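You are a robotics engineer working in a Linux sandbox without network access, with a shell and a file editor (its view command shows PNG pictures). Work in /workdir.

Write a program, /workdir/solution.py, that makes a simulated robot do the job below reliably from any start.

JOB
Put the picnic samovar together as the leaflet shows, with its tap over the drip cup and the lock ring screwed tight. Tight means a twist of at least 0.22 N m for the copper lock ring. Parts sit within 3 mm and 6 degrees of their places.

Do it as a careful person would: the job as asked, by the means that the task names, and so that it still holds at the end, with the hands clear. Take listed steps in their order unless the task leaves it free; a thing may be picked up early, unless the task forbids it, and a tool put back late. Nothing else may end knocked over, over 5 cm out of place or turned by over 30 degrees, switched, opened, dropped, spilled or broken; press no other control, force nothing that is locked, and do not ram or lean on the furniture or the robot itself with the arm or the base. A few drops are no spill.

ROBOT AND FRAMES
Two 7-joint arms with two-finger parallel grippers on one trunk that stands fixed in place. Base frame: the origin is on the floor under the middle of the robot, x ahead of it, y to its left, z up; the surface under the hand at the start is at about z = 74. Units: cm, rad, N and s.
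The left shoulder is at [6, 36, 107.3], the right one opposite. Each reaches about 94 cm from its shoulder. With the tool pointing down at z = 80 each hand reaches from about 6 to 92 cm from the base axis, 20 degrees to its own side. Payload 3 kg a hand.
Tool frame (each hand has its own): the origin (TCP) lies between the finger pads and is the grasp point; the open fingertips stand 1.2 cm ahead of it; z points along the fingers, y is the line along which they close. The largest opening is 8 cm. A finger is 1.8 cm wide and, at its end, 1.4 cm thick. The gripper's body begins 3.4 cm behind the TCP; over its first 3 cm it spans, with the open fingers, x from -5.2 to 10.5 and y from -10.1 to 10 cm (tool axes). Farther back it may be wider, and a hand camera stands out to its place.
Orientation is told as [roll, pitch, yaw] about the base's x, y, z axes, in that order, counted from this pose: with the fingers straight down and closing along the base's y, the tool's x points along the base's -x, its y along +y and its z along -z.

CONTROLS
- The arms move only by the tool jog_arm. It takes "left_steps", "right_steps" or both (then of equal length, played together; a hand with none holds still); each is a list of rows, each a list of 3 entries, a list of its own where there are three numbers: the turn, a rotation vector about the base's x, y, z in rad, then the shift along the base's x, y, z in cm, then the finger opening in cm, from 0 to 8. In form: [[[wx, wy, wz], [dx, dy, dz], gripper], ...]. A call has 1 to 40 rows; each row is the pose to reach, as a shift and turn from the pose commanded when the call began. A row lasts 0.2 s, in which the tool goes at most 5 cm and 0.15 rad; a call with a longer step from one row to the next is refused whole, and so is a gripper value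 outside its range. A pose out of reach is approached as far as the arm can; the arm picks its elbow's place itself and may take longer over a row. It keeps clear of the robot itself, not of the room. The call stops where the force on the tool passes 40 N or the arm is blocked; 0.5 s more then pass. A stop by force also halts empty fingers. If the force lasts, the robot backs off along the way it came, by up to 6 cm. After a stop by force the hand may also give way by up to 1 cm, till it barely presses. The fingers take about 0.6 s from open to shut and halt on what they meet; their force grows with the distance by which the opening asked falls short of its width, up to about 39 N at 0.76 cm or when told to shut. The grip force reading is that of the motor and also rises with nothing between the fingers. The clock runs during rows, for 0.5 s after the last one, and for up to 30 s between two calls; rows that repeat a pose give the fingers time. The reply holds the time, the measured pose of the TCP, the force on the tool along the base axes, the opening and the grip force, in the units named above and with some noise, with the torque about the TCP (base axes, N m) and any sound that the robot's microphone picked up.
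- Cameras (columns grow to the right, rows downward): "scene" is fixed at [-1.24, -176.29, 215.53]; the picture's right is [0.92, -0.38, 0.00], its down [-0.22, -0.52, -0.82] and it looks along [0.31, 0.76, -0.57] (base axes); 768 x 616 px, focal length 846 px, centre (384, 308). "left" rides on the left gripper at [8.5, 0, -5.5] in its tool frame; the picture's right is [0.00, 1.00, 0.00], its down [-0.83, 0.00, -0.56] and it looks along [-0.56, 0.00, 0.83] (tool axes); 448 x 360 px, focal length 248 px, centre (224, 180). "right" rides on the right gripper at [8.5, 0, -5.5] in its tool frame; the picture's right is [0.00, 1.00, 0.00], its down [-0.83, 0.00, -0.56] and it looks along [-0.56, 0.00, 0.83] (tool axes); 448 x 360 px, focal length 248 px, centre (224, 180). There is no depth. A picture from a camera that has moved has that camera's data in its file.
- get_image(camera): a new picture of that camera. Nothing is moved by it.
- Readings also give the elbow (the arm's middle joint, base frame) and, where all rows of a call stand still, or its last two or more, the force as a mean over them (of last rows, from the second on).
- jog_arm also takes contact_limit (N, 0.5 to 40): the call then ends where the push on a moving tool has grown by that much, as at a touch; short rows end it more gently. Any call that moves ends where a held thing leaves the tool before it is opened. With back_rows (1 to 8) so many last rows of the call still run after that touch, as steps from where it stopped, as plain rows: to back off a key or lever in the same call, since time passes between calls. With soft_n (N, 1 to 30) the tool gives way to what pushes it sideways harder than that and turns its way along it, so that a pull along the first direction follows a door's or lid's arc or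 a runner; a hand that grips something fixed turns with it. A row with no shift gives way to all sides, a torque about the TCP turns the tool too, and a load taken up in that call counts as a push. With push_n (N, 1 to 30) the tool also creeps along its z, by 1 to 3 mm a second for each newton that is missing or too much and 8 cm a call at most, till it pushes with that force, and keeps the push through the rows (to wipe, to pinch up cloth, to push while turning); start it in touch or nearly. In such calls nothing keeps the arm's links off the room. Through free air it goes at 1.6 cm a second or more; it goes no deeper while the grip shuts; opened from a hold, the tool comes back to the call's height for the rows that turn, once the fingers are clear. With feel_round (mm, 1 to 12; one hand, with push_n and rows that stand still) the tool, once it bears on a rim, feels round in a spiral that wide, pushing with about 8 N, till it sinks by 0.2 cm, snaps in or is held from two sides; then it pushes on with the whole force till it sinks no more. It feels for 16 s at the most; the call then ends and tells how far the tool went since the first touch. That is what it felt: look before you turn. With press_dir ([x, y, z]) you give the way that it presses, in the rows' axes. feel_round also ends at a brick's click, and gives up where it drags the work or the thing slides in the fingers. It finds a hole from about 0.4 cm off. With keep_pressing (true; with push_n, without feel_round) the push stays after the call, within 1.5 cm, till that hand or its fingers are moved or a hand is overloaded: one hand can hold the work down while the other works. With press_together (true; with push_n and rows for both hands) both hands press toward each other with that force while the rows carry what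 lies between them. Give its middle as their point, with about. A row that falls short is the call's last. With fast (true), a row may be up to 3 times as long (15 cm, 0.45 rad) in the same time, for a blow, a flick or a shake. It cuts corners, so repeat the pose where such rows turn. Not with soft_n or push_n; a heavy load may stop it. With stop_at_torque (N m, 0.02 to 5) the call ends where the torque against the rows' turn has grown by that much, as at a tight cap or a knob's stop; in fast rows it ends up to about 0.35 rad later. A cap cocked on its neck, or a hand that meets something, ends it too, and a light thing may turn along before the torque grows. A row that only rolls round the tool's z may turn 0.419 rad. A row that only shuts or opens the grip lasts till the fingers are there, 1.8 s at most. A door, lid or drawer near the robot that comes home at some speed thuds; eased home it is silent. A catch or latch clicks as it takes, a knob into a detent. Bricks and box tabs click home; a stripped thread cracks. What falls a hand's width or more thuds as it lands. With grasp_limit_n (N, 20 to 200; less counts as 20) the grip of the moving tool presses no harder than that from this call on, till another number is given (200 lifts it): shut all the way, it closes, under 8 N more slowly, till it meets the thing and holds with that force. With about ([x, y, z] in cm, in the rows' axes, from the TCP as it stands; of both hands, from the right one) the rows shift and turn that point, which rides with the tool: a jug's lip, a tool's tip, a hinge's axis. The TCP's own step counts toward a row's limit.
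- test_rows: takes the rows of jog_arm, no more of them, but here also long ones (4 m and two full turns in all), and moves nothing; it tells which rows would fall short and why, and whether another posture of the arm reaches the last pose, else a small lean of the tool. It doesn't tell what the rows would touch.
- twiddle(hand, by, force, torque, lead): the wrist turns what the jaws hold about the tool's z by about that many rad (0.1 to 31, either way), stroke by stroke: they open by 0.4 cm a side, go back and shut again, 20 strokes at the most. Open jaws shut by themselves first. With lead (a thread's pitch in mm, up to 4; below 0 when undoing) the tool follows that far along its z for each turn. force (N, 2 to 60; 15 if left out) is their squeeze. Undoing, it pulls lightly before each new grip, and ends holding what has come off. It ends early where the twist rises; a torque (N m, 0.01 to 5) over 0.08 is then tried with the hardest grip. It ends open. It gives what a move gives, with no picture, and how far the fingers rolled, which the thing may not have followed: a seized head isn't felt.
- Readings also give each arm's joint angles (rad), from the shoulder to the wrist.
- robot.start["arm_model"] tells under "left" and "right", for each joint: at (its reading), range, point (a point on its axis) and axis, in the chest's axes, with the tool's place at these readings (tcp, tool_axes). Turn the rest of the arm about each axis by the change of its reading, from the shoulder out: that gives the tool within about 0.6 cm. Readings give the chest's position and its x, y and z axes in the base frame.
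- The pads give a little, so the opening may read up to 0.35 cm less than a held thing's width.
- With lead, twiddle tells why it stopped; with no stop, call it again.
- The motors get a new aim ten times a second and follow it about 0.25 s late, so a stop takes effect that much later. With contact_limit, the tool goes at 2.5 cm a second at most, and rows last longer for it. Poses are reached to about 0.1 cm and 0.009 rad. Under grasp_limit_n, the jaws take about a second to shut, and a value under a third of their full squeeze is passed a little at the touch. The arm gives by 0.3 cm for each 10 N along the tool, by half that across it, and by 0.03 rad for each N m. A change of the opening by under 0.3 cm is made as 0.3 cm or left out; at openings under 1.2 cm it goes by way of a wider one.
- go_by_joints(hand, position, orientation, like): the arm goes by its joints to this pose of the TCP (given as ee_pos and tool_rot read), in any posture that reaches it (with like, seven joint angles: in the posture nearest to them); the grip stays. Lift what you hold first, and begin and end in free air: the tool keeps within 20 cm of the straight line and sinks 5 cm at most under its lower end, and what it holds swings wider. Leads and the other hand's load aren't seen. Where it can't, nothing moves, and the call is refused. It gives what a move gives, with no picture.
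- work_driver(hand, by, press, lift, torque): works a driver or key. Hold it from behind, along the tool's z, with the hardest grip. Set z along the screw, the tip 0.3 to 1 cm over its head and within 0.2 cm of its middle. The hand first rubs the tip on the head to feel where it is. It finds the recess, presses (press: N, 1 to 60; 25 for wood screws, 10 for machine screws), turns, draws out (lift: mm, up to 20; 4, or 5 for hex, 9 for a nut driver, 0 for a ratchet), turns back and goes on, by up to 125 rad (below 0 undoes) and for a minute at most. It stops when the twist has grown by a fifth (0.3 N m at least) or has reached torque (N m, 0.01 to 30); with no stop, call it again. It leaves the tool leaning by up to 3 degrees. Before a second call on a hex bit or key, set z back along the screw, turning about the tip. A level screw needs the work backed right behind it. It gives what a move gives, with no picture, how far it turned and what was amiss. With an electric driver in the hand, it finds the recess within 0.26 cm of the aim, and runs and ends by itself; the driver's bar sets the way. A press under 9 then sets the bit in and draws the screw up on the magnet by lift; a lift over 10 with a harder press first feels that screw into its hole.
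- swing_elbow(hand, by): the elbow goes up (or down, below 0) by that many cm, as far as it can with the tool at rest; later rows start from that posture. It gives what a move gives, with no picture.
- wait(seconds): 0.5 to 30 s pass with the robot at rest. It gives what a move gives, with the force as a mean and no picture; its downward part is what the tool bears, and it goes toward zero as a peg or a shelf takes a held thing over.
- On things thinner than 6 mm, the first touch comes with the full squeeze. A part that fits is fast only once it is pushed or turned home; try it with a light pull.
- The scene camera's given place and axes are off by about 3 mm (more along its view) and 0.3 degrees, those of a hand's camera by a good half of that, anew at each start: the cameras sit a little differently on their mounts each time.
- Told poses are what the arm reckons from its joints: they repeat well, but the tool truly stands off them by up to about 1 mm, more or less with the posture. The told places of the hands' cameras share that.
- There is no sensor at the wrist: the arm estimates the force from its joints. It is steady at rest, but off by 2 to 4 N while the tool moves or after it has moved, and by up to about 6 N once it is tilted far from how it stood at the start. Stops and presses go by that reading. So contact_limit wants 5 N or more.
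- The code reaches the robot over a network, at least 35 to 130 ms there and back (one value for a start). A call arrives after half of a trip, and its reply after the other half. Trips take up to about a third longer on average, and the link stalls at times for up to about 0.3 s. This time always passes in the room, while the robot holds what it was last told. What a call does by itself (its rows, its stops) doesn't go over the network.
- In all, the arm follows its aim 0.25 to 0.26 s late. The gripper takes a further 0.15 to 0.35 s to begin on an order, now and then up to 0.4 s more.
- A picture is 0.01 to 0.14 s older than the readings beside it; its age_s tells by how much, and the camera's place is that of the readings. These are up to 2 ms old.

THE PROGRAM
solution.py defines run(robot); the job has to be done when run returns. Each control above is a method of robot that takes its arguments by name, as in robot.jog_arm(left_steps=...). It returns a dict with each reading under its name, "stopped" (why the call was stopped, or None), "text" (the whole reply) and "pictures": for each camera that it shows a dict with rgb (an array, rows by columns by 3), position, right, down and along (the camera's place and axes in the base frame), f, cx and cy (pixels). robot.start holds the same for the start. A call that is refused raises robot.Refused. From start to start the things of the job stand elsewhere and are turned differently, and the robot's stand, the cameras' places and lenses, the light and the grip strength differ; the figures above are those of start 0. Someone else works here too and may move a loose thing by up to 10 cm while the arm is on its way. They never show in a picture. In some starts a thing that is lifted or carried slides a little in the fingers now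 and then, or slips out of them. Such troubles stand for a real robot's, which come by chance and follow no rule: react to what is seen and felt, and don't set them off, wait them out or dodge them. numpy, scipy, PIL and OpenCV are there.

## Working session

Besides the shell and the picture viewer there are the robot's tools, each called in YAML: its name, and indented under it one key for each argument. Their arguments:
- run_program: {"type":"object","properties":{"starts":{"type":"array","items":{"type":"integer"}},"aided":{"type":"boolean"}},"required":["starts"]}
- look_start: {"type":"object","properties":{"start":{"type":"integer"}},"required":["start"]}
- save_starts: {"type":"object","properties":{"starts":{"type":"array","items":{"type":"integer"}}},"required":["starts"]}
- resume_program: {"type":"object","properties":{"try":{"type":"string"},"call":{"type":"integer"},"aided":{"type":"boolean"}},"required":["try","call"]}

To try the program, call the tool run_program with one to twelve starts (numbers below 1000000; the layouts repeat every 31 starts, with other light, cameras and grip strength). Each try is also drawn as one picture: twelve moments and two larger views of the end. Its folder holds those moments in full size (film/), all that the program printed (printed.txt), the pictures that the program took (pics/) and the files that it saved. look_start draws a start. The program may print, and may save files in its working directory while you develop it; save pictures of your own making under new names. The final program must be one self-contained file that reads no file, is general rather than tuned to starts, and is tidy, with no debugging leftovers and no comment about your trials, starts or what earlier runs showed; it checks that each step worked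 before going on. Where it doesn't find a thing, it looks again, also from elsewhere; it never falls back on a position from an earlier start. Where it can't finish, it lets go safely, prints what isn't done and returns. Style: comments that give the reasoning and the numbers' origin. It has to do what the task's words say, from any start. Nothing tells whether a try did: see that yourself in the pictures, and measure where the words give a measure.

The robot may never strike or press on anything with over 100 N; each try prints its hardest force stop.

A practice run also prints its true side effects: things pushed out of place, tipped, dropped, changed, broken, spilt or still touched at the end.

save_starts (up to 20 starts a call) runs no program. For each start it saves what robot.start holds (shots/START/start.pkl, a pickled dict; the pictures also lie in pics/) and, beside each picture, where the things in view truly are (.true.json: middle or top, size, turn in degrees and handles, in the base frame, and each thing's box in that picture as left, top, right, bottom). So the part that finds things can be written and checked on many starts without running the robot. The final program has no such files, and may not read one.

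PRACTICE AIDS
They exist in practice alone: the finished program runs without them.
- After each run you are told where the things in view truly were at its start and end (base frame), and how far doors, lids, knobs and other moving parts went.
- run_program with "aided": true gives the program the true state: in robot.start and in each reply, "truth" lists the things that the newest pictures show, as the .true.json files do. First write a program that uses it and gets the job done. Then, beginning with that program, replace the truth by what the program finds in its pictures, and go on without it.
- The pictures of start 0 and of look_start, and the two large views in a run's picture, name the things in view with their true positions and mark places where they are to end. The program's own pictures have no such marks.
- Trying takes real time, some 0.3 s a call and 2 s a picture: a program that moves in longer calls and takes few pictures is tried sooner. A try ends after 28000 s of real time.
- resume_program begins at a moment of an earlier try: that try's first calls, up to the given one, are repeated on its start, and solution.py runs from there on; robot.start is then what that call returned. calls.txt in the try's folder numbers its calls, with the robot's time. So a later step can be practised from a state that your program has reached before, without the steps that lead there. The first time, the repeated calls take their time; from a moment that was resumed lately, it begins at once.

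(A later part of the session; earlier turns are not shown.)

```bash
cd /workdir && cat src/d_sight.py src/e_arm.py
```

```text
# ---------------------------------------------------------------- sight

CHANCE = 0.25  # the support that a wrong outline finds in clutter


class View:
    """A picture of a hand's camera, made ready for matching outlines in it."""
    CONTRAST = 8.0  # grey levels a pixel at which an edge counts half; grain stays under 3

    def __init__(self, picture, tool, opening, mount=np.zeros(3)):
        axes = Rotation.from_matrix(np.c_[picture["right"], picture["down"], picture["along"]]).as_matrix()
        self.pose = frame(picture["position"] + tool[:3, :3] @ mount, axes)
        self.eye, self.tool, self.f = self.pose[:3, 3], tool, picture["f"]
        self.centre = np.array([picture["cx"], picture["cy"]]) - 0.5  # pixel indices name a pixel's middle
        self.fingers, self.opening = fingers(tool, opening), opening
        self.rgb = cv2.GaussianBlur(np.asarray(picture["rgb"], np.float32), (0, 0), 0.7)
        self.size = np.array(self.rgb.shape[1::-1])
        self.gx, self.gy = (cv2.Sobel(self.rgb, cv2.CV_32F, *order) / 8 for order in ((1, 0), (0, 1)))
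        self.fields = {}

    def project(self, points):
        """Pixels of the points, and whether they lie in the picture."""
        local = (points - self.eye) @ self.pose[:3, :3]
        pixels = local[..., :2] / np.maximum(local[..., 2:], 1e-3) * self.f + self.centre
        return pixels, (local[..., 2] > 3) & (pixels > 3).all(-1) & (pixels < self.size - 4).all(-1)

    def across(self, points, ways):
        """For edge points: their normals in the picture, how far they move along these for a cm
        along each base axis, and how little their edge is foreshortened."""
        local, ways = (points - self.eye) @ self.pose[:3, :3], ways @ self.pose[:3, :3]
        ray = local[:, :2] / local[:, 2:]
        along = ways[:, :2] - ray * ways[:, 2:]
        normals = unit(along)[:, ::-1] * [1, -1]
        slopes = self.f * np.c_[normals, -(normals * ray).sum(1)] / local[:, 2:]
        return normals, slopes @ self.pose[:3, :3].T, np.minimum(np.linalg.norm(along, axis=1), 1)

    def sample(self, image, pixels):
        index = np.clip(np.rint(pixels), 0, self.size - 1).astype(int)
        return image[index[..., 1], index[..., 0]]

    def field(self, blur):
        """The picture's edges as complex numbers of twice their normal's angle, spread by blur pixels.

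        An outline that lies on its edges scores 1 in it, and clutter cancels out."""
        if 0 not in self.fields:
            gx, gy = self.gx, self.gy
            twice = (gx * gx - gy * gy).sum(2) + 2j * (gx * gy).sum(2)
            strength, angle = np.abs(twice), np.angle(twice) / 2
            u, v = np.meshgrid(*(np.arange(n, dtype=np.float32) for n in self.size))
            beside = [cv2.remap(strength, u + side * np.cos(angle), v + side * np.sin(angle), cv2.INTER_LINEAR)
                      for side in (-1, 1)]
            self.fields[0] = (strength >= np.maximum(*beside)) * twice / (strength + self.CONTRAST ** 2)
        if blur not in self.fields:
            wide = 2.5 * blur * gaussian_filter(self.fields[0], blur)  # 2.5 = sqrt(2 pi) restores a line's height
            self.fields[blur] = wide / np.maximum(np.abs(wide), 1)
        return self.fields[blur]

    def nearest_edges(self, pixels, normals, reach):
        """How many pixels along each normal the likeliest edge lies, and how clear it is (0 to 1)."""
        steps = np.arange(-reach - 0.5, reach + 0.75, 0.5)
        line = np.float32(pixels[:, None] + steps[:, None] * normals[:, None])
        gx, gy = (cv2.remap(g, line[..., 0], line[..., 1], cv2.INTER_CUBIC) for g in (self.gx, self.gy))
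        nx, ny = normals[:, None, :1], normals[:, None, 1:]
        over, along = np.linalg.norm(gx * nx + gy * ny, axis=2), np.linalg.norm(gy * nx - gx * ny, axis=2)
        middle = over[:, 1:-1]
        peak = (middle >= over[:, :-2]) & (middle > over[:, 2:]) & (middle > 2 * along[:, 1:-1])
        merit = peak * np.sqrt(middle) * np.exp(-(steps[1:-1] / reach) ** 2)
        best = merit.argmax(1) + 1
        before, top, after = (over[np.arange(len(best)), best + k] for k in (-1, 0, 1))
        offsets = steps[best] + 0.25 * (before - after) / np.minimum(before - 2 * top + after, -1e-6)
        found = merit.max(1) > 0
        return np.where(found, offsets, 0), found * top ** 2 / (top ** 2 + self.CONTRAST ** 2)

    def unhidden(self, points, others):
        """Which points are in the picture and behind neither a finger nor one of the other things."""
        seen = self.project(points)[1]
        for shape, pose in [*self.fingers, *others]:
            if seen.any():
                back = inverse(pose)
                seen[seen] = ~shape.hides(carry(back, points[seen]), carry(back, self.eye))
        return seen

    def colours(self):
        """For each material, how much each pixel looks like it (0 to 1)."""
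        # The fingers are grey, so they show the light's and the camera's colour cast.
        spots = [(0.9, side * (self.opening / 2 + 1.1 + 0.7 * max(0, -0.4 - z)), z)
                 for side in (-1, 1) for z in np.linspace(-1.5, 1, 12)]
        grey = np.median(np.log(self.sample(self.rgb, self.project(carry(self.tool, spots))[0]) + 8), 0)
        r, g, b = np.moveaxis(np.log(self.rgb + 8) - grey + grey.mean(), 2, 0)
        light = np.maximum(np.maximum(r, g), b) - np.percentile(g, 75)

        def rise(value, low, high):
            return np.clip((value - low) / (high - low), 0, 1)

        dark = rise(light, -1.2, -1.6)
        warm, red = rise(r - b, 0.45, 0.75), rise(r - g, 0.38, 0.55)
        return np.stack([
            np.maximum(warm * (1 - 0.6 * red), 0.5 * dark), warm * red,
            dark * rise(np.abs(r - b), 0.6, 0.3), np.maximum(rise(b - g, 0.15, 0.4), 0.3 * dark),
            rise(r - b, 0.3, 0.5) * rise(r - g, 0.1, 0.25), rise(b - r, -0.1, 0.03) * (1 - dark)])


Sighting = collections.namedtuple("Sighting", "pose support share length")
SCATTER = np.random.default_rng(0).normal(size=(2500, 6)) * np.linspace(0, 1.6, 2500)[:, None] ** 0.5


def weight(seen):
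    """How many more edge points speak for a sighting than would by chance."""
    return (seen.support - CHANCE) * seen.length


def doubled(normals):
    return (normals[:, 0] - 1j * normals[:, 1]) ** 2


def outline_in(view, shape, pose, others):
    """The edge points that the view should show, their directions, and the share that is in sight."""
    points, ways, _ = shape.edges(carry(inverse(pose), view.eye))
    seen = view.unhidden(carry(pose, points), others)
    return points[seen], ways[seen], seen.mean()


def fit(views, shape, expected, spread, others=(), about=None):
    """The pose near the expected one in which the shape's edges lie on the pictures' edges.

    spread: how far it may be off (1 sigma) along and round the axes of the frame `about`, which is
    the base's at the shape's middle if left out. support: the part of the outline that met an edge.
    """
    about = frame(carry(expected, shape.middle)) if about is None else about
    spread, back = np.asarray(spread, float), inverse(about) @ expected

    def moved(change):
        return about @ frame(change[:3], turn(change[3:])) @ back

    def outlines(pose):
        found = [(view, *outline_in(view, shape, pose, others)) for view in views]
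        return [entry for entry in found if len(entry[1]) >= 10]

    def settle(change, seen, reaches):
        for reach in reaches:
            pose = moved(change)
            normal, right, met, whole = np.diag(spread ** -2), -change / spread ** 2, 0, 0
            for view, points, ways, _ in seen:
                at = carry(pose, points)
                normals, slopes, length = view.across(at, ways @ pose[:3, :3].T)
                offsets, clear = view.nearest_edges(view.project(at)[0], normals, reach)
                weights = length * clear / (1 + (offsets / (0.3 * reach)) ** 2)
                jacobian = np.c_[slopes @ about[:3, :3],
                                 np.cross(at - carry(about, change[:3]), slopes) @ about[:3, :3]]
                normal, right = normal + (jacobian.T * weights) @ jacobian, right + jacobian.T @ (weights * offsets)
                # Edges are found to about 0.6 pixels, and the shapes are true to about 0.03 cm.
                near = np.abs(offsets) < 0.6 + 0.03 * np.linalg.norm(slopes, axis=1)
                met, whole = met + (length * near * np.minimum(2 * clear, 1)).sum(), whole + length.sum()
            change = change + np.linalg.solve(normal, right)
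        return met / whole, change

    seen = outlines(expected)
    if not seen:
        return Sighting(expected, 0.0, 0.0, 0)
    # Rims show two or three edges side by side, so scattered poses are rated first, to start on the right one.
    changes, rating = SCATTER * spread, -0.004 * (SCATTER ** 2).sum(1)
    turns = turn(changes[:, 3:]).transpose(0, 2, 1)
    for view, points, ways, _ in seen:
        some = thinned(len(points), 200)
        normals = view.across(carry(expected, points[some]), ways[some] @ expected[:3, :3].T)[0]
        pixels = view.project(carry(about, carry(back, points[some]) @ turns + changes[:, None, :3]))[0]
        rating = rating + (view.sample(view.field(2), pixels) * doubled(normals)).real.mean(1) / len(seen)
    _, change = max((settle(changes[k], seen, (3, 2)) for k in np.argsort(-rating)[:4]), key=lambda pair: pair[0])
    seen = outlines(moved(change)) or seen
    support, change = settle(change, seen, (3, 2, 2, 2))
    return Sighting(moved(change), support, max(entry[3] for entry in seen), sum(len(entry[1]) for entry in seen))


def mount_error(view):
    """How far the camera truly sits from its told place (tool axes), by where it shows the dark pads."""
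    ends = np.array([(PAD_EDGES + [0, view.opening / 2, 0]) * [1, side, 1] for side in (-1, 1)]).reshape(-1, 2, 3)
    points = carry(view.tool, np.linspace(ends[:, 0], ends[:, 1], 10).reshape(-1, 3))
    ways = np.tile(unit(ends[:, 1] - ends[:, 0]), (10, 1)) @ view.tool[:3, :3].T
    normals, slopes, _ = view.across(points, ways)
    shifts = 0.2 * SCATTER[:, :3]  # the task gives a good half of 3 mm
    pixels = view.project(points + shifts[:, None])[0]
    shift = shifts[(view.sample(view.field(1), pixels) * doubled(normals)).real.mean(1).argmax()]
    for reach in (3, 2, 2):
        offsets, clear = view.nearest_edges(view.project(points + shift)[0], normals, reach)
        weights = clear / (1 + (offsets / 0.8) ** 2)
        shift = shift + np.linalg.solve((slopes.T * weights) @ slopes + np.eye(3), slopes.T @ (weights * offsets))
    return -shift @ view.tool[:3, :3]


def tint(view, shape, axes, places, free):
    """How well the colours suit the shape at each of the places; free masks what is known to be other things."""
    points, _, materials = shape.skin()
    some = thinned(len(points), 48)
    pixels, inside = view.project(places[:, None] + points[some] @ axes.T)
    u, v = np.moveaxis(np.clip(np.rint(pixels), 0, view.size - 1).astype(int), -1, 0)
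    return np.where(inside & free[v, u], view.colours[materials[some], v, u], 0.2).mean(1)


def painted(view, things):
    """The pixels that the things cover, each solid taken as convex."""
    mask = np.zeros(view.size[::-1], np.uint8)
    for shape, pose in things:
        for solid in shape.solids * (shape is not TRAY):
            pixels, inside = view.project(carry(pose, solid.skin(0.7)[0]))
            if inside.any():
                cv2.fillConvexPoly(mask, cv2.convexHull(np.int32(np.clip(pixels + 0.5, -2000, 2000))), 1)
    return mask


def free_pixels(view, others):
    """The pixels that neither the fingers nor the other things account for."""
    return cv2.dilate(painted(view, [*view.fingers, *others]), np.ones((5, 5), np.uint8)) == 0


def coloured_pixels(view, shape, pose, free):
    """How many of the pixels that the shape would cover have its colours, less a toll for each."""
    covered = (painted(view, [(shape, pose)]) > 0) & free
    return (view.colours[np.unique(shape.skin()[2])].max(0)[covered] - 0.3).sum()


def rate(view, shape, axes, places, step, free):
    """How much of the shape's outline lies on edges at each of the places, give or take half a step."""
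    rating, sides = np.zeros(len(places)), shape.side_of((view.eye - places) @ axes)
    for side in np.unique(sides, axis=0):
        group = (sides == side).all(1)
        points, ways = (column @ axes.T for column in shape.outline_from(tuple(side)))
        normals, slopes, _ = view.across(points + places[group].mean(0), ways)
        blur = int(np.clip(round(0.6 * step * np.linalg.norm(slopes, axis=1).mean()), 1, 6))
        pixels, inside = view.project(places[group, None] + points)
        match = (view.sample(view.field(blur), pixels) * doubled(normals)).real - 0.1
        rating[group] = (match * (inside & view.sample(free, pixels))).sum(1)
    return rating


def search(view, shape, rests, ground, others):
    """Looks for the shape all over the table; gives the merit (0 to 1) and pose of the likeliest place.

    rests: poses in which it may lie on a plane at z = 0. ground: gives a grid of places on the ground.
    Colour picks out places cheaply, the outline rates them, and a fit settles the best of them.
    """
    step, free = max(0.4, 0.07 * shape.radius), free_pixels(view, others)
    grid = ground(step)
    grid = grid[view.project(grid)[1] & (np.linalg.norm(grid - view.eye, axis=1) < 60)]
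    wanted = view.colours[np.unique(shape.skin()[2])].max(0) * free
    near = cv2.dilate(np.uint8(cv2.blur(np.float32(wanted), (3, 3)) > 0.4), np.ones((15, 15), np.uint8))
    tinted = []
    for rest in rests:
        places = grid + rest[:3, 3] - carry(rest, shape.middle) * [1, 1, 0]
        places = places[view.sample(near, view.project(places + rest[:3, :3] @ shape.middle)[0]) > 0]
        tinted.append((rest[:3, :3], places, tint(view, shape, rest[:3, :3], places, free)))
    least = max([0.25, *np.sort(np.concatenate([colour for _, _, colour in tinted]))[-30000:][:1]])
    rated = []
    for axes, places, colour in tinted:
        places, colour = places[colour >= least], colour[colour >= least]
        rated += zip(rate(view, shape, axes, places, step, free) * np.sqrt(colour), places, itertools.repeat(axes))

    tried = []
    for _, place, axes in sorted(rated, key=lambda entry: -entry[0])[:400]:
        if len(tried) < 6 and not any(apart(shape, frame(place, axes), other) < 3 * step for other in tried):
            tried.append(frame(place, axes))
    if not tried:
        return 0.0, None

    def merit_of(seen):
        colour = tint(view, shape, seen.pose[:3, :3], seen.pose[None, :3, 3], free)[0]
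        return seen.support * min(1, 0.55 + colour) * min(1, 0.4 + seen.share)

    best = max((fit([view], shape, pose, resting(shape, pose, step), others) for pose in tried),
               key=lambda seen: (merit_of(seen) - CHANCE) * seen.length)
    best = righted(view, shape, best, others)
    return merit_of(best), best.pose


def righted(view, shape, seen, others, margin=0):
    """The sighting, or one at another heading that is better by a margin of edge points.

    A round body fits at any heading; only its tap, spout or handles tell the true one. These are
    thin, so their colour is counted too: a cm2 of it like the 15 edge points round it.
    """
    if shape.round:
        return seen
    place, free = seen.pose[:3, 3], free_pixels(view, others)
    turned = [turn(UP * angle) @ seen.pose[:3, :3] for angle in np.arange(0.2, 6.1, 0.05)]
    likeliest = max(turned, key=lambda axes: rate(view, shape, axes, place[None], 0.4, free)[0])
    rivals = [fit([view], shape, frame(place, axes), resting(shape, seen.pose, 0.4), others)
              for axes in (likeliest, turn(UP * np.pi) @ seen.pose[:3, :3])]
    worth = 15 * (np.linalg.norm(place - view.eye) / view.f) ** 2
    return max([seen, *(rival for rival in rivals if rival.support > 0.75 * seen.support)],
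               key=lambda one: (weight(one) + worth * coloured_pixels(view, shape, one.pose, free)
                                + margin * (one is seen)))


def stray_places(views, shape, ground, others):
    """Places, the likeliest first, where the views show the shape's colours and no known thing."""
    grid = ground(1.0) + UP * 0.35 * shape.radius
    colour, count = np.zeros((2, len(grid)))
    for view in views:
        free = free_pixels(view, others)
        stray = view.colours[np.unique(shape.skin()[2])].max(0) * free
        pixels, inside = view.project(grid)
        seen = inside & view.sample(free, pixels) & (np.linalg.norm(grid - view.eye, axis=1) < 70)
        # Blurred over a third of the shape's radius, which is 6 pixels a cm from a lookout.
        colour = colour + seen * np.sqrt(view.sample(gaussian_filter(stray, 2 * shape.radius), pixels))
        count = count + seen
    rating, places = colour / (count + 0.5), []
    for k in np.argsort(-rating)[:(rating > 0.2).sum()]:
        if all(np.linalg.norm(grid[k] - place) > 1.5 * shape.radius for place in places):
            places.append(grid[k])
    return places


def tumbled(views, shape, place, level, others):
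    """A few poses in which the shape may lie near the place, turned in whatever way.

    Random poses each climb toward a better match of colour and edges, and the worse ones drop out round by round.
    """
    random, frees = np.random.default_rng(0), [free_pixels(view, others) for view in views]
    skin, _, materials = (column[thinned(len(column), 64)] for column in shape.skin())

    def rate_all(axes, middles, blur):
        def placed(points):
            return (points - shape.middle) @ axes.transpose(0, 2, 1) + middles[:, None]

        body = placed(skin)
        rating = -0.3 * len(views) * np.maximum(level(middles) - 0.3 - body[..., 2].min(1), 0)  # sunk in the ground
        for view, free in zip(views, frees):
            pixels, inside = view.project(body)
            u, v = np.moveaxis(np.clip(np.rint(pixels), 0, view.size - 1).astype(int), -1, 0)
            rating += np.where(inside & free[v, u], view.colours[materials, v, u], 0.3).mean(1)
            eyes = ((view.eye - middles)[:, None] @ axes)[:, 0] + shape.middle
            sides, which = np.unique(shape.side_of(eyes), axis=0, return_inverse=True)
            points, ways = np.stack([shape.sketch_from(tuple(side)) for side in sides], 1)[:, which.ravel()]
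            pixels, inside = view.project(placed(points))
            du, dv = np.moveaxis(unit(view.project(placed(points + 0.1 * ways))[0] - pixels), -1, 0)
            match = (view.sample(view.field(blur), pixels) * (dv + 1j * du) ** 2).real
            rating += 1.5 * np.where(inside & view.sample(free, pixels), match, 0.1).mean(1)
        return rating

    count = 600 if shape.round else 3000  # which puts a start within about 0.2 rad of any pose
    axes = Rotation.from_quat(random.normal(size=(count, 4))).as_matrix()
    middles = place + 0.2 * shape.radius * random.normal(size=(count, 3))
    for stride, blur, tries, keep in ((0.15, 6, 12, count // 4), (0.07, 4, 24, count // 12), (0.03, 2, 48, count)):
        rating = rate_all(axes, middles, blur)
        for _ in range(tries):
            steps = stride * random.normal(size=(len(axes), 6)) * random.random((len(axes), 1))
            turned, moved = turn(2 * steps[:, 3:]) @ axes, middles + shape.radius * steps[:, :3]
            new = rate_all(turned, moved, blur)
            up = new > rating
            axes[up], middles[up], rating[up] = turned[up], moved[up], new[up]
        best = np.argsort(-rating)[:keep]
        axes, middles = axes[best], middles[best]
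    poses = []
    for pose in (frame(middle - turned @ shape.middle, turned) for turned, middle in zip(axes, middles)):
        if len(poses) < 8 and all(apart(shape, pose, other) > 0.3 * shape.radius for other in poses):
            poses.append(pose)
    return poses


def resting(shape, pose, slide):
    """The spread of a thing that may have slid that far (cm) on a level ground."""
    return [slide, slide, 0.1, 1e-4, 1e-4, 1e-4 if shape.round and pose[2, 2] ** 2 > 0.99 else slide / shape.radius]


def adrift(shape, slide):
    """The spread of a thing that may be off by that much in every way."""
    return [slide] * 3 + [slide / shape.radius] * 3


def apart(shape, one, two):
    """How far apart two poses put the shape: its middle's way plus its rim's."""
    angle = np.linalg.norm(one[:3, 2] - two[:3, 2] if shape.round else turn_vector(one[:3, :3] @ two[:3, :3].T))
    return np.linalg.norm(carry(one, shape.middle) - carry(two, shape.middle)) + angle * shape.radius


def headings(shape, span=2 * np.pi):
    """Upright poses at headings so close that the shape's rim moves by about a step of the search."""
    count = 1 if shape.round else int(span / max(0.4 / shape.radius, 0.09))
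    return [upright(0, 0, 0, span * k / count) for k in range(count)]


# ---------------------------------------------------------------- the arms

class Mishap(Exception):
    """A step went wrong in a way that a fresh look and another try may mend."""


class Arm:
    """One arm: its readings, its reach, and its moves along lines."""
    # From the arm's model: the wrist lies 20.7 cm behind the TCP and 8.8 cm beside the tool's axis,
    # and at most 71.9 cm from the shoulder. The last joint's range is -3.65 to 2.08 rad; TWIST keeps inside it.
    WRIST_BACK, WRIST_ASIDE, STRETCH, TWIST = 20.7, 8.8, 71.9, (-3.3, 1.85)

    def __init__(self, robot, side, traces):
        self.robot, self.side, self.sign = robot, side, 1 if side == "left" else -1
        chest = frame(robot.start["chest position"], np.transpose(robot.start["chest axes"]))
        self.shoulder = carry(chest, robot.start["arm_model"][side]["point"][0])
        self.held, self.grip = None, None  # the part in the fingers, and its pose in the tool's frame
        self.source = None    # the part's pose and the tool's when it was taken, and the opening round it
        self.traces = traces  # where the pose is noted in which a part slips
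        self.mounts = []      # measures of the camera's mount
        self.read(robot.start)
        self.opening = min(self.width, 8.0)

    def read(self, reply):
        roll, pitch, yaw = reply[self.side + "_tool_rot"]
        self.pose = tool_at(reply[self.side + "_ee_pos"], yaw, pitch, roll)
        self.width, self.torque = reply[self.side + "_width"], reply[self.side + "_torque"]
        # Steep leans swing the elbow sideways, and it stays there; the shoulder then soon meets a stop.
        self.swivelled = abs(reply[self.side + "_joint angles"][2]) > 0.7
        return reply

    def look(self):
        """A view through this hand's camera. The first ones with open fingers also tell its true mount."""
        picture = self.robot.get_image(camera=self.side)["pictures"][self.side]
        if len(self.mounts) < 5 and self.width > 7.5 and not self.held:
            self.mounts.append(mount_error(View(picture, self.pose, self.width)))
        return View(picture, self.pose, self.width, np.median(self.mounts or [np.zeros(3)], 0))

    def bearing(self, pose):
        return np.arctan2(*(pose[:3, 3] - self.shoulder)[1::-1])

    def angles(self, pose):
        """Yaw, pitch and roll of a pose, the yaw taken within the last joint's range."""
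        roll, pitch, yaw = Rotation.from_matrix(pose[:3, :3] @ TOOL_DOWN).as_euler("xyz")
        near = self.bearing(pose) + self.sign * np.mean(self.TWIST)
        return np.array([near + wrap(yaw - near), pitch, roll])

    def line(self, one, two, spacing=1.0):
        """Poses from one to the other, that many cm apart; 12 cm count for a rad, about the hand's own size."""
        start, swing, way = self.angles(one), self.angles(two) - self.angles(one), (two - one)[:3, 3]
        count = int(max(np.linalg.norm(way[:2]), 12 * np.abs(swing).max()) / spacing) + 2
        return [tool_at(one[:3, 3] + share * way, *(start + share * swing)) for share in np.linspace(0, 1, count)]

    def rows(self, poses):
        """Rows count from the measured pose, so each call also takes out the last one's error."""
        return {self.side + "_steps": [[turn_vector(pose[:3, :3] @ self.pose[:3, :3].T).tolist(),
                                        (pose[:3, 3] - self.pose[:3, 3]).tolist(), float(self.opening)]
                                       for pose in poses]}

    def can_follow(self, *poses):
        """Whether the joints allow a way through the poses; with a steeply leaning tool, reach alone doesn't tell."""
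        way = [pose for one, two in zip((self.pose, *poses), poses) for pose in self.line(one, two, 10)[1:]]
        return "fall short" not in self.robot.test_rows(**self.rows(way))["text"]

    def wrist(self, pose):
        behind = pose[:3, 3] - self.WRIST_BACK * pose[:3, 2]
        home = self.shoulder - behind
        return behind + self.WRIST_ASIDE * unit(home - (home @ pose[:3, 2]) * pose[:3, 2])

    def spare(self, pose):
        """How many cm farther the arm could stretch at this pose."""
        return self.STRETCH - np.linalg.norm(self.wrist(pose) - self.shoulder)

    def within_reach(self, pose):
        """The pose, drawn level toward the shoulder as far as need be."""
        while (lack := 0.7 - self.spare(pose)) > 0:
            pose = shifted(pose, (lack + 0.05) * unit((self.shoulder - pose[:3, 3]) * [1, 1, 0]))
        return pose

    def forearm(self, pose):
        """Points along the underside of the wrist and forearm, which are about 14 cm thick."""
        wrist = self.wrist(pose)
        along = unit((self.shoulder - wrist) * [1, 1, 0])
        round_it = [7 * (np.sin(a) * np.cross(UP, along) - np.cos(a) * UP) for a in np.linspace(-1.6, 1.6, 11)]
        return np.array([wrist + back * along + out for back in range(-4, 24, 2) for out in round_it])

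    def move(self, *poses, opening=None, step=4.0, rest=1, **options):
        """Goes through the poses at step cm a row; tells whether a touch under contact_limit ended it."""
        self.opening = self.opening if opening is None else opening
        poses = [self.pose, *poses]
        legs = [(b[:3, 3] - a[:3, 3], turn_vector(b[:3, :3] @ a[:3, :3].T)) for a, b in zip(poses, poses[1:])]
        # 0.03 rad of turn count as a cm, which keeps the fastest rows within their limit of 0.15 rad.
        ends = np.cumsum([0] + [max(np.linalg.norm(way), np.linalg.norm(swing) / 0.03, 1e-6) for way, swing in legs])
        path = []
        for done in np.linspace(0, ends[-1], int(ends[-1] / step) + 2)[1:]:
            k = np.searchsorted(ends, done) - 1
            share = (done - ends[k]) / (ends[k + 1] - ends[k])
            path.append(frame(poses[k][:3, 3] + share * legs[k][0], turn(share * legs[k][1]) @ poses[k][:3, :3]))
        path += [poses[-1]] * rest
        for first in range(0, len(path), 40):
            stopped = self.read(self.robot.jog_arm(**self.rows(path[first:first + 40]), **options))["stopped"]
            if self.held and (self.width < 0.15 or "left the tool" in (stopped or "")):
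                lost, self.held = self.held, None
                self.traces[lost] = self.pose @ self.grip
                raise Mishap(f"the {lost} slipped out of the fingers")
            if stopped and options:
                return True
            missed = np.linalg.norm(self.pose[:3, 3] - path[first:first + 40][-1][:3, 3])
            if stopped or (missed > 1.0 and "push_n" not in options):
                raise Mishap(f"the {self.side} arm was held up: {stopped or 'out of reach'}")
        return False

    def feel(self, pose, limit=6.0):
        """Creeps to the pose; tells whether it met something first. 6 N is just above the reading's drift."""
        return self.move(pose, step=0.25 if self.held else 0.5, contact_limit=limit)

    def fingers_to(self, opening):
        self.move(self.pose, opening=opening, rest=2)

    def unswivel(self):
        """Brings the elbow back over the line from the shoulder to the hand, which points down in free air."""
        with contextlib.suppress(self.robot.Refused):
            self.read(self.robot.go_by_joints(hand=self.side, position=self.pose[:3, 3].tolist(),
                                              orientation=[0, 0, 0], like=[0, -0.4, 0, 2.55, 0, 1.0, 0]))

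    def things(self):
        """The hand and what it holds, as (shape, pose)."""
        load = [(SHAPES[self.held], self.pose @ self.grip)] if self.held else []
        return [(PALM, self.pose), *fingers(self.pose, self.width), *load]
```

```bash
cd /workdir && sed -n 1,250p src/f_table.py
```

```text
# ---------------------------------------------------------------- the table

LEANS = (0, -0.1, -0.2, -0.3, -0.45, -0.6, 0.15)  # rad; leaning ahead adds about 3 cm of reach for each 0.2
TABLE, TRAY_FLOOR = 74.0, 0.6  # the top's height as the task gives it; a tray's floor above that
SWINGS = np.arange(-6, 6) * np.pi / 6
LEEWAY = 1.1    # cm that the fingers open beyond a toppled part's width; it is seen to about 0.2 cm
TOPPLED = 0.15  # rad of tilt from which a part no longer suits its usual grasp

# grasp: the tool's pose against the part. back: the way in which it comes from, for each cm of height.
# opening, width: of the fingers, round the part and on it. goal: the pose that the part is to get.
# usual: whether it is the grasp given in PARTS; in any other the part may turn between the pads.
Plan = collections.namedtuple("Plan", "cost arm grasp back opening width goal usual", defaults=[None] * 7)
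NO_PLAN = Plan(np.inf)


def skin_of(things, spacing):
    return np.concatenate([carry(pose, shape.skin(spacing)[0]) for shape, pose in things])


def distances(points, things):
    """How far each point is from the things, told up to 3 cm."""
    least = np.full(len(points), 3.0)
    for shape, pose in things:
        near = np.linalg.norm(points - carry(pose, shape.middle), axis=1) < shape.radius + 3
        if near.any():
            least[near] = np.minimum(least[near], shape.distance(carry(inverse(pose), points[near])))
    return least


def clearance(points, things):
    return distances(points, things).min()


def overhung(movers, things, margin=0.0):
    """Whether the things, grown by a margin, keep the movers from going straight up."""
    points = np.concatenate([np.zeros((0, 3))] + [carry(pose, shape.skin()[0] + margin * shape.skin()[1])
                                                  for shape, pose in things if shape is not TRAY])
    for shape, pose in movers:
        back, middle = inverse(pose), carry(pose, shape.middle)
        near = points[np.linalg.norm((points - middle)[:, :2], axis=1) < shape.radius]
        if shape.hides(carry(back, near), carry(back, middle - 1e4 * UP)).any():  # as seen from far below
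            return True
    return False


def lowest(things):
    return skin_of(things, 0.4)[:, 2].min()


def headroom(name, pose, tool):
    """How far the tool rises from a grasp till its fingertips, 1.2 cm ahead, are over the part."""
    return skin_of([(SHAPES[name], pose)], 0.4)[:, 2].max() - tool[2, 3] + 1.2


def hovering(name, pose, tool, back):
    """The tool's pose 5 cm before it gets round a part."""
    return shifted(tool, back * headroom(name, pose, tool) + 5 * unit(back))


def bears(lower, upper):
    return upper is not None and (upper == lower or bears(lower, PARTS[upper].on))


class Table:
    """What stands on the table, as last seen."""

    def __init__(self):
        self.trays, self.stands = [], []
        self.poses = {}   # of the parts that no hand holds
        self.traces = {}  # the poses in which parts were last known before they went missing
        self.seated = []  # the parts of the samovar so far

    def things(self, *without):
        return ([(TRAY, pose) for pose in self.trays] + [(STAND, pose) for pose in self.stands]
                + [(SHAPES[name], pose) for name, pose in self.poses.items() if name not in without])

    def due(self):
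        """The part that comes next."""
        return next((name for name in PARTS if name not in self.seated), None)

    def obstacles(self, held=None):
        """The things to keep clear of. A part that has gone missing may have dropped into its seat, or onto it."""
        name = self.due()
        if name in (None, "foot", held, *self.poses):
            return self.things()
        return self.things() + [(SHAPES[name], self.seat(name) @ frame(at)) for at in (0, PARTS[name].entry + UP)]

    def screens(self):
        """The things that may hide a fallen part."""
        return [(FOOT_BODY if shape is SHAPES["foot"] else shape, pose) for shape, pose in self.things()]

    def loose(self):
        return [name for name in self.poses if name not in self.seated]

    def toppled(self, name):
        return bool(tilt_of(self.poses[name]) > TOPPLED)

    def imagine(self, without=(), **poses):
        """A copy of the table with some parts gone or elsewhere."""
        table = copy.copy(self)
        table.poses = {name: pose for name, pose in {**self.poses, **poses}.items() if name not in without}
        return table

    def on_tray(self, points, inset=0.0):
        inside = [(np.abs(carry(inverse(pose), points)[:, :2]) < TRAY_HALF - inset).all(1) for pose in self.trays]
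        return np.any([np.zeros(len(points), bool), *inside], 0)

    def is_spot(self, pose):
        """Whether a pose is one on a tray."""
        return self.on_tray(pose[None, :3, 3])[0]

    def level(self, points):
        """The height of the ground at the points."""
        return TABLE + TRAY_FLOOR * self.on_tray(points)

    def span(self, axis=0):
        """From where to where along x or y the top is known to be free: as far as the trays show, and 2 cm more."""
        ends = [carry(pose, (*(TRAY_HALF * corner), 0))[axis] for pose in self.trays
                for corner in itertools.product((-1, 1), repeat=2)]
        return min(ends) - 2, max(ends) + 2

    def bounds(self):
        """The corners of the ground that is searched: within reach, and not so far out that it takes in the floor."""
        if not self.trays:
            return np.array([(48, -66), (92, 66)])
        return np.array([(self.span()[0] - 3, self.span(1)[0] - 10), (92, self.span(1)[1] + 10)])

    def ground(self, step):
        """A grid of places on the ground."""
        grid = np.stack(np.meshgrid(*(np.arange(*ends, step) for ends in self.bounds().T), [0.0]), -1).reshape(-1, 3)
        grid[:, 2] = self.level(grid)
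        return grid

    def grounded(self, name, pose):
        """The pose, raised or lowered till the part bears on the ground."""
        points = skin_of([(SHAPES[name], pose)], 0.5)
        return shifted(pose, UP * (self.level(points) - points[:, 2]).max())

    def settled(self, name, pose):
        """A pose that was seen, made exact where the part stands on the ground within the error of sight."""
        if name == "ring" and pose[2, 2] < 0:  # it is the same either way up
            pose = pose @ frame(2 * SHAPES[name].middle, turn([np.pi, 0, 0]))
        standing = self.grounded(name, upright(*pose[:3, 3], heading_of(pose)))
        return standing if tilt_of(pose) < 0.07 and abs(standing[2, 3] - pose[2, 3]) < 0.25 else pose

    def possible(self, name, pose, things=None):
        """Whether a part can lie so: on the ground, and neither in it nor in another part by more than a touch."""
        parts = [thing for thing in things or self.things(name) if thing[0] not in (TRAY, STAND)]
        points = skin_of([(SHAPES[name], pose)], 0.5)
        middle = points[:, :2].mean(0)
        return (np.abs(middle - np.clip(middle, *self.bounds())).max() < 3 and points[:, 2].min() > TABLE - 0.45
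                and (distances(points, parts) < 0.05).mean() <= 0.04)

    def relief(self, held):
        """A function that tells, for points, the height of the highest thing within 2 cm.

        Sight from afar is good to 1 cm, and the arm cuts corners by as much. A part that is missing
        may be anywhere, and all but the tank are under 7 cm high."""
        origin, cell = np.array([0, -100]), 0.5
        heights = np.full((260, 400), TABLE + 7 * bool(set(PARTS) - {*self.poses, held}), np.float32)

        def cells(points):
            return tuple(np.clip((points[:, :2] - origin) / cell, 0, np.array(heights.shape) - 1).astype(int).T)

        for thing in self.obstacles(held):
            points = skin_of([thing], 0.5)
            np.maximum.at(heights, cells(points), points[:, 2])
        heights = cv2.dilate(heights, cv2.getStructuringElement(cv2.MORPH_ELLIPSE, (9, 9)))
        return lambda points: heights[cells(points)]

    def seat(self, name):
        """Where a part belongs. The tank may sit a little askew on the foot; what it bears goes by the two's mean."""
        part, heading = PARTS[name], heading_of(self.poses["foot"])
        if part.on != "foot":
            heading += wrap(heading_of(self.poses["tank"]) - heading) / 2
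        return upright(*carry(self.poses[part.on], part.seat), heading)

    def off_seat(self, name):
        """A part's pose against its seat, less those turns that change nothing."""
        off, alike = inverse(self.seat(name)) @ self.poses[name], PARTS[name].alike
        spin = heading_of(off) if SHAPES[name].round else alike[np.abs(wrap(heading_of(off) - alike)).argmin()]
        return off @ upright(0, 0, 0, -spin)

    def in_seat(self, name):
        """The task allows 0.3 cm and 6 degrees; a part that has gone into its seat has less than half that play."""
        off = self.off_seat(name)
        return np.linalg.norm(off[:3, 3]) < 0.35 and tilt_of(off) < 0.07

    def samovar(self):
        """The parts put together so far as one shape, in the foot's frame."""
        back = inverse(self.poses["foot"])
        return Shape.joined([(SHAPES[name], back @ self.poses[name]) for name in self.seated])

    def set(self, name, pose):
        """Notes a part's pose. In the samovar all parts shift with it, and those that it bears turn with it."""
        if name in self.seated:
            old = self.poses[name]
            for other in self.seated:
                self.poses[other] = (pose @ inverse(old) @ self.poses[other] if bears(name, other)
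                                     else shifted(self.poses[other], pose[:3, 3] - old[:3, 3]))
        self.poses[name] = pose

    # ------------------------------------------------------------ ways and grasps

    def route(self, arm, goal, opening):
        """A way for the hand over all things. A load is kept low, and goes round other parts where that is lower."""
        line, relief = arm.line(arm.pose, goal), self.relief(arm.held)
        shares, slope = np.linspace(0, 1, len(line)), 1.5 if arm.held else 0.3
        across = unit(np.cross(UP, (goal - arm.pose)[:3, 3]))
        # Heights are known to 0.3 cm; the palm's and the forearm's own sizes less well.
        tips = carry(inverse(arm.pose), skin_of(arm.things()[1:] + fingers(arm.pose, opening), 1.0))
        palm, margin = PALM.skin(1.0)[0], 1.2 if arm.held else 2.5

        def need(pose):
            groups = (carry(pose, tips), margin), (np.r_[carry(pose, palm), arm.forearm(pose)], 2.5)
            return pose[2, 3] + max((relief(points) - points[:, 2]).max() + gap for points, gap in groups)

        ways = []
        for bow in (0, 4, -4, 8, -8, 12, -12)[:7 if arm.held and len(line) > 12 else 1]:
            way = [shifted(pose, across * bow * np.sin(np.pi * share)) for pose, share in zip(line, shares)]
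            for _ in range(2):  # drawing a pose within reach may bring it over other things
                needs = np.array([need(pose) for pose in way])
                needs[[0, -1]] = np.maximum(needs[[0, -1]], [arm.pose[2, 3], goal[2, 3]])
                heights = (needs - slope * len(way) * np.abs(shares[:, None] - shares)).max(1)
                way = [arm.within_reach(at_height(pose, z)) for pose, z in zip(way, heights)]
            ahead = np.array([pose[0, 3] for pose in way])
            # Near the top's edge a part that slips would end on the floor.
            risk = np.maximum(self.span()[0] + 8 - ahead, ahead + 10 - self.span()[1]).clip(0).mean() if arm.held else 0
            ways.append((heights.mean() + 0.06 * abs(bow) + risk, way))
        return min(ways, key=lambda entry: entry[0])[1]

    def way_out(self, arm):
        """The least level shift after which a hand that has just raised its load can go straight up."""
        others = self.things(arm.held)
        points = skin_of(arm.things(), 0.5)
        for length, angle in [(0, 0), *itertools.product(np.arange(1, 9), SWINGS)]:
            slide = length * np.array([np.cos(angle), np.sin(angle), 0])
            if (not overhung([(shape, shifted(pose, slide)) for shape, pose in arm.things()], others, 0.4)
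                    and all(clearance(points + slide * (k + 1) / length, others) > 0 for k in range(length))):
                return slide
        return np.zeros(3)

    def awkwardness(self, arm, tool, opening, things, rise):
        """How ill the pose suits the arm, which has to rise that far from it; infinite where it can't be taken."""
        twist = arm.sign * (arm.angles(tool)[0] - arm.bearing(tool))
        spare = min(arm.spare(tool), arm.spare(shifted(tool, UP * rise)))
        if not arm.TWIST[0] < twist < arm.TWIST[1] or spare < 0.4:
            return np.inf
        tips = skin_of(fingers(tool, opening), 0.4)
        body = np.r_[skin_of([(PALM, tool)], 0.8), arm.forearm(tool)]
```

```bash
cd /workdir && sed -n 251,480p src/f_table.py
```

```text
        # The fingers have to pass close by; the rest of the hand is less well known, and kept farther off.
        gaps = np.array([clearance(tips, things), clearance(body, things), body[:, 2].min() - TABLE])
        if (gaps < [0.0, 0.35, 1.0]).any() or rise and overhung([(PALM, tool), *fingers(tool, opening)], things):
            return np.inf
        beyond = body[body[:, 2] < TABLE + 25, 0].max(initial=0) - self.span()[1]  # the leaflet stands there
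        return (3 * (np.maximum([1.0, 2.0, 2.0] - gaps, 0) ** 2).sum() + 0.3 * max(0, 3 - spare) ** 2
                + 0.4 * twist ** 2 + 0.2 * max(0, beyond) ** 2)

    def plan(self, name, goal, arms, tries=6):
        """The least awkward way to move a part to the goal; with no goal, to set it upright on a tray."""
        if goal is not None and not self.toppled(name):
            for cramped in (False, True):
                if (plan := self.standing_plan(name, goal, arms, cramped)).arm:
                    return plan
            if not self.is_spot(goal):  # a seat wants the usual grasp; a tray takes any
                return NO_PLAN
        plans = itertools.islice(self.toppled_plans(name, goal, arms), tries)
        return min(plans, key=lambda plan: plan.cost, default=NO_PLAN)

    def standing_plan(self, name, goal, arms, cramped=False):
        """Where it is cramped, the fingers open less and take the drawer higher up, over a tray's rim."""
        part, pose, others = PARTS[name], self.poses[name], self.things(name)
        stops = [goal] if part.entry[2] else [goal, goal @ frame(part.entry)]
        opening, best = min(part.opening, part.width + 0.9) if cramped else part.opening, NO_PLAN
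        for lean, cant, arm in itertools.product(LEANS, part.cants, arms):
            toll = 4 * abs(lean) + 12 * lean ** 2
            if toll > best.cost:
                continue
            # A lean lowers a corner of the 1.8 cm wide fingertips; the grasp rises by as much.
            rise = 0.9 * abs(np.sin(lean)) - 1.2 * (1 - np.cos(lean)) + 0.6 * (cramped and name == "drawer")
            grasps = [upright(*(part.hold + UP * rise), yaw) @ frame(axes=turn([cant, 0, 0])) @ tool_at(0, 0, lean)
                      for yaw in part.closing]
            picks = [self.awkwardness(arm, pose @ grasp, opening, self.things(), 3) for grasp in grasps]
            if toll + min(picks) >= best.cost:
                continue
            puts = [sum(self.awkwardness(arm, stop @ grasp, opening, others, part.entry[2] + 3) for stop in stops)
                    for grasp in grasps]
            for (i, one), (j, two) in itertools.product(enumerate(part.closing), repeat=2):
                cost = toll + picks[i] + puts[j]
                if cost < best.cost and np.abs(wrap(two - one - part.alike)).min() < 1e-6:
                    end = goal @ upright(0, 0, 0, two - one)
                    best = Plan(cost, arm, grasps[i], UP, opening, part.width, end, usual=True)
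        return best

    def raised(self, name, tool, width):
        """Grasps for a pinch at the TCP: the hand rises till its fingertips are free, the part still on the pads."""
        tips = np.concatenate([skin_of(fingers(tool, min(width + more, 8)), 0.4) for more in (0.4, LEEWAY)])
        tips = tips[carry(inverse(tool), tips)[:, 2] > -0.6]
        rises = max(0, (self.level(tips) + 0.05 - tips[:, 2]).max()) + np.arange(8) * 0.2
        rises = rises[(rises * abs(tool[2, 0]) < 0.75) & (rises * abs(tool[2, 2]) < 1.05 - 0.2 * (name != "key"))]
        gaps = distances((tips + UP * rises[:, None, None]).reshape(-1, 3), self.things()).reshape(-1, len(tips))
        return [inverse(self.poses[name]) @ shifted(tool, UP * rise) for rise in rises[gaps.min(1) > 0]]

    def waist_grasps(self, name):
        """Firm grasps of a toppled part from above, with the closing line about level: (grasp, width)."""
        pose, pitches = self.poses[name], np.arange(-24, 24) * np.pi / 24
        level = np.arctan2(pose[2, 1], pose[2, 0]) + ANY
        for (point, width, face, cant), flip in itertools.product(WAISTS[name], HALF):
            # Flat faces turn to the pads by themselves, so the closing line may be a little off them to be level.
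            yaws = level[:12] if face is None else [level[np.abs(wrap(level - face)).argmin()]]
            for yaw, pitch in itertools.product(yaws, pitches):
                waist = pose @ upright(0, 0, 0, yaw) @ frame(point, turn([cant, 0, 0])) @ tool_at(0, flip, pitch)
                if abs(waist[2, 1]) < 0.35 and lean_of(waist) < 1.05:
                    yield from ((grasp, width) for grasp in self.raised(name, waist, width)[:4:3])

    def rough_grasps(self, name):
        """Pinches round a toppled part's middle or ends at any yaw, in which it may turn: (cost, grasp, width)."""
        points = skin_of([(SHAPES[name], self.poses[name])], 0.3)
        order = np.argsort(points @ np.linalg.svd(points - points.mean(0), full_matrices=False)[2][0])
        ends = [(10, points[end].mean(0)) for end in np.array_split(order, 4)[::3]]
        for (cost, point), yaw, lean in itertools.product([(0, points.mean(0)), *ends], ANY,
                                                          (0, -0.3, 0.3, -0.6, 0.6, -0.8, -1.0)):
            tool = tool_at(point, yaw, lean)
            x, y, z = carry(inverse(tool), points).T
            between = y[(np.abs(x) < 0.9) & (np.abs(z) < 1.2)]
            if len(between) and 0.9 < (width := np.ptp(between)) < 7.3:
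                tool = tool @ frame((0, between.min() + width / 2, 0))
                yield from ((cost, grasp, width) for grasp in self.raised(name, tool, width)[:1])

    def toppled_ways(self, name, goal):
        """Grasps of a toppled part, and the pose that it is to get: (cost, grasp, width, pose).

        To set it upright, the hand leans one way at the pick and the other way after. It can swing by about
        1.5 rad, and a part that needs more is let go as near upright as can be."""
        pose = self.poses[name]
        if goal is not None and self.is_spot(goal):
            yield from ((10 + cost, grasp, width, goal) for cost, grasp, width in self.rough_grasps(name))
        for grasp, width in self.waist_grasps(name):
            if goal is not None:
                if (lean := lean_of(goal @ grasp)) < 1.4:
                    yield 4 * lean ** 2, grasp, width, goal
                continue
            for lean in (np.arctan2(grasp[2, 0], -grasp[2, 2]), -0.3, -0.45, -0.6, -0.8, 0.7, 0.85, 1.0, 1.15):
                tool = tool_at(0, heading_of(pose @ grasp @ tool_at(0)), lean)
                end = tool @ inverse(grasp)
                floor = lowest([(SHAPES[name], end), *fingers(tool, width)])
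                if (abs(lean) < 1.4 and tilt_of(end) < max(0.1, tilt_of(pose) - 0.9)
                        and lowest([(PALM, tool)]) > floor + 0.6):
                    yield 20 * tilt_of(end) + 4 * lean ** 2, grasp, width, shifted(end, -UP * floor)

    def toppled_plans(self, name, goal, arms):
        """Those ways of moving a toppled part that the arms can go, the ones with less lean first."""
        pose = self.poses[name]
        ways = sorted(((toll + 4 * lean_of(pose @ grasp) ** 2, grasp, width, end)
                       for toll, grasp, width, end in self.toppled_ways(name, goal)), key=lambda way: way[0])
        for (toll, grasp, width, end), arm in itertools.product(ways, arms):
            tool, opening = pose @ grasp, min(width + LEEWAY, 8)
            cost, back = toll + self.awkwardness(arm, tool, opening, self.things(), 0), tool[:3, 2] / tool[2, 2]
            if cost == np.inf or arm.spare(shifted(tool, UP * 2)) < 0.4:
                continue
            over = arm.within_reach(hovering(name, pose, tool, back))
            approach = [(tool + share * (over - tool), share == 1) for share in (0.2, 0.4, 0.6, 1)]
            if any(self.awkwardness(arm, at, opening, self.things(), top) == np.inf for at, top in approach):
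                continue
            if not arm.can_follow(over, tool):
                continue
            spins = PARTS[name].alike if tilt_of(end) < TOPPLED else ONE
            ends = self.spots(name, end, SWINGS) if goal is None else [end @ upright(0, 0, 0, spin) for spin in spins]
            rated = ((self.awkwardness(arm, end @ grasp, opening, self.things(name), 5), end) for end in ends)
            for put, end in itertools.islice((entry for entry in rated if entry[0] < 30), 3):
                if arm.can_follow(over, tool, *(shifted(p, UP * 5) for p in (tool, end @ grasp)), end @ grasp):
                    yield Plan(cost + put, arm, grasp, back, opening, width, end, usual=False)
                    break

    def spots(self, name, pose, swings=ONE):
        """Poses on the trays with room for the fingers round a part, those first that ask the least way and turn.

        pose: how it is to lie, on a ground at z = 0. swings: the turns that it may be given."""
        shape, others = SHAPES[name], [thing for thing in self.things(name) if thing[0] is not TRAY]
        grid = [(x, y, TRAY_FLOOR) for x in np.arange(-10, 11, 2.5) for y in np.arange(-9, 10, 3)]
        places = np.concatenate([carry(tray, grid) for tray in self.trays])
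        options = itertools.product(places[distances(places + UP, others) >= 3], swings)
        pose = shifted(pose, carry(pose, shape.middle) * [-1, -1, 0])
        room = 0.9 if name == "tank" else 1.8  # which is taken by its chimney, over its own middle
        for place, swing in sorted(options, key=lambda option: np.linalg.norm(option[0] - self.poses[name][:3, 3])
                                   + 5 * abs(option[1])):
            spot = upright(*place, swing) @ pose
            points = skin_of([(shape, spot)], 0.7)
            if (self.on_tray(points[points[:, 2] < TABLE + 2.5], 1.5).all() and clearance(points, others) > room
                    and not overhung([(shape, spot)], others, room)):
                yield spot

    def as_it_lies(self, name):
        """A part's pose, on a ground at z = 0."""
        return shifted(self.poses[name], -UP * lowest([(SHAPES[name], self.poses[name])]))

    def aside(self, name, goal, arms):
        """The part to move first, and a spot for it, so that the hands can get at this one: itself or another."""
        handy = []
        spots = list(itertools.islice(self.spots(name, self.as_it_lies(name), SWINGS), 600 * (name != "foot")))
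        if self.toppled(name) or name != "key":  # which would hardly keep standing on its plug
            for spot in (spots[k] for k in thinned(len(spots), 80)):
                if len(handy) < 8 and self.imagine(**{name: spot}).plan(name, goal, arms, tries=1).arm:
                    if self.plan(name, spot, arms).arm:
                        return name, spot
                    handy.append(spot)
        for aim in (goal, *handy[::3]):
            for move in self.clearings(name, aim, arms):
                return move
        # Failing that it is moved anyhow, upright if that can be done: it may well come to lie better.
        for spot in [None] * self.toppled(name) + [spots[k] for k in thinned(len(spots), 12)]:
            if self.plan(name, spot, arms).arm:
                return name, spot
        raise Mishap(f"neither hand can take the {name} where it lies")

    def clearings(self, name, goal, arms):
        """Other parts that keep this one from going to the goal, each with a spot where it would not."""
        # The key needs its stand; of the others, the large ones are left standing where that will do.
        gone = {other for other in self.loose() if other not in (name, "key") and not self.toppled(other)}
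        if not self.imagine(gone).plan(name, goal, arms).arm:
            return
        for other in sorted(gone, key=lambda other: -SHAPES[other].radius):
            if self.imagine(gone - {other}).plan(name, goal, arms).arm:
                gone.remove(other)
        for other in sorted(gone, key=lambda other: SHAPES[other].radius):
            swings = ONE if SHAPES[other].round else SWINGS
            for spot in itertools.islice(self.spots(other, self.as_it_lies(other), swings), 60):
                if (self.plan(other, spot, arms).arm
                        and self.imagine(gone - {other}, **{other: spot}).plan(name, goal, arms).arm):
                    yield other, spot

    def plan_twist(self, arms):
        """The least awkward way to turn the ring: its cost, the arm that turns, the arm that holds the
        tank, and that one's pose against the tank, from the side at the handle nearest to it."""
        plans, over_ring = [], tool_at(self.poses["ring"][:3, 3] + PARTS["ring"].hold)
        for (turner, holder), lean in itertools.product((arms, arms[::-1]), (-1.1, -1.0, -0.9)):
            grasp = tool_at(np.multiply(HANDLE, (1, holder.sign, 1)), -holder.sign * np.pi / 2, lean)
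            cost = sum(self.awkwardness(holder, self.poses["tank"] @ grasp @ frame((0, 0, -back)), 8,
                                        self.things("tank"), 0) for back in (0, 6))
            # The turning hand has to point straight down, so it can't lean for more reach.
            spare = turner.spare(over_ring)
            cost += 5 * (lean + 1.1) + (2 * max(0, 2 - spare) ** 2 if spare > 0.3 else np.inf)
            plans.append((cost, turner, holder, grasp))
        return min(plans, key=lambda plan: plan[0])

    def rehearse(self, site, arms):
        """How awkward the steps with little choice of grasp would be with the foot at that site."""
        trial, cost = self.imagine(foot=site), 0
        for name in ("cup", "drawer", "grate", "tank", "key", "lid", "ring"):
            if name in ("drawer", "key") and name in self.loose() and not self.toppled(name):
                cost += trial.standing_plan(name, trial.seat(name), arms).cost
            trial.poses[name] = trial.seat(name)
        return cost + trial.plan_twist(arms)[0]

    def site(self, arms):
        """Where the foot is to stand: near where it is, with room for the hands and in reach of both."""
        foot, others = self.poses["foot"], self.things("foot", *self.seated)
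        drawer = frame(np.add(PARTS["drawer"].seat, PARTS["drawer"].entry))
        room = skin_of([(SHAPES["foot"], np.eye(4)), (SHAPES["drawer"], drawer)], 0.7)
        front, sites = min(self.span()[0], carry(foot, room)[:, 0].min()), []
        for dx, dy, swing in itertools.product(*[np.arange(-12, 13) * 1.5] * 2, np.arange(-4, 5) * 0.12):
            site = upright(foot[0, 3] + dx, foot[1, 3] + dy, TABLE, heading_of(foot) + swing)
            spare = min(arm.spare(tool_at(site[:3, 3] + 22 * UP)) for arm in arms)
            cost = 0.5 * np.hypot(dx, dy) + 4 * abs(swing) + 5 * bool(dx or dy or swing)
            sites.append((cost + max(0, 1 - spare) ** 2 + 15 * max(0, abs(heading_of(site)) - 0.25), site))
        rehearsed = []
        for cost, site in sorted(sites, key=lambda entry: entry[0]):
            points = carry(site, room)
            if points[:, 0].min() >= front - 1e-6 and clearance(points, others) > 1.3:
                rehearsed.append((cost + self.rehearse(site, arms), site))
                if sum(entry[0] < np.inf for entry in rehearsed) == 20 or len(rehearsed) == 300:
                    break
        cost, site = min(rehearsed, key=lambda entry: entry[0], default=(np.inf, None))
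        if cost == np.inf:
            raise Mishap("there is no free place for the foot")
        return site
```

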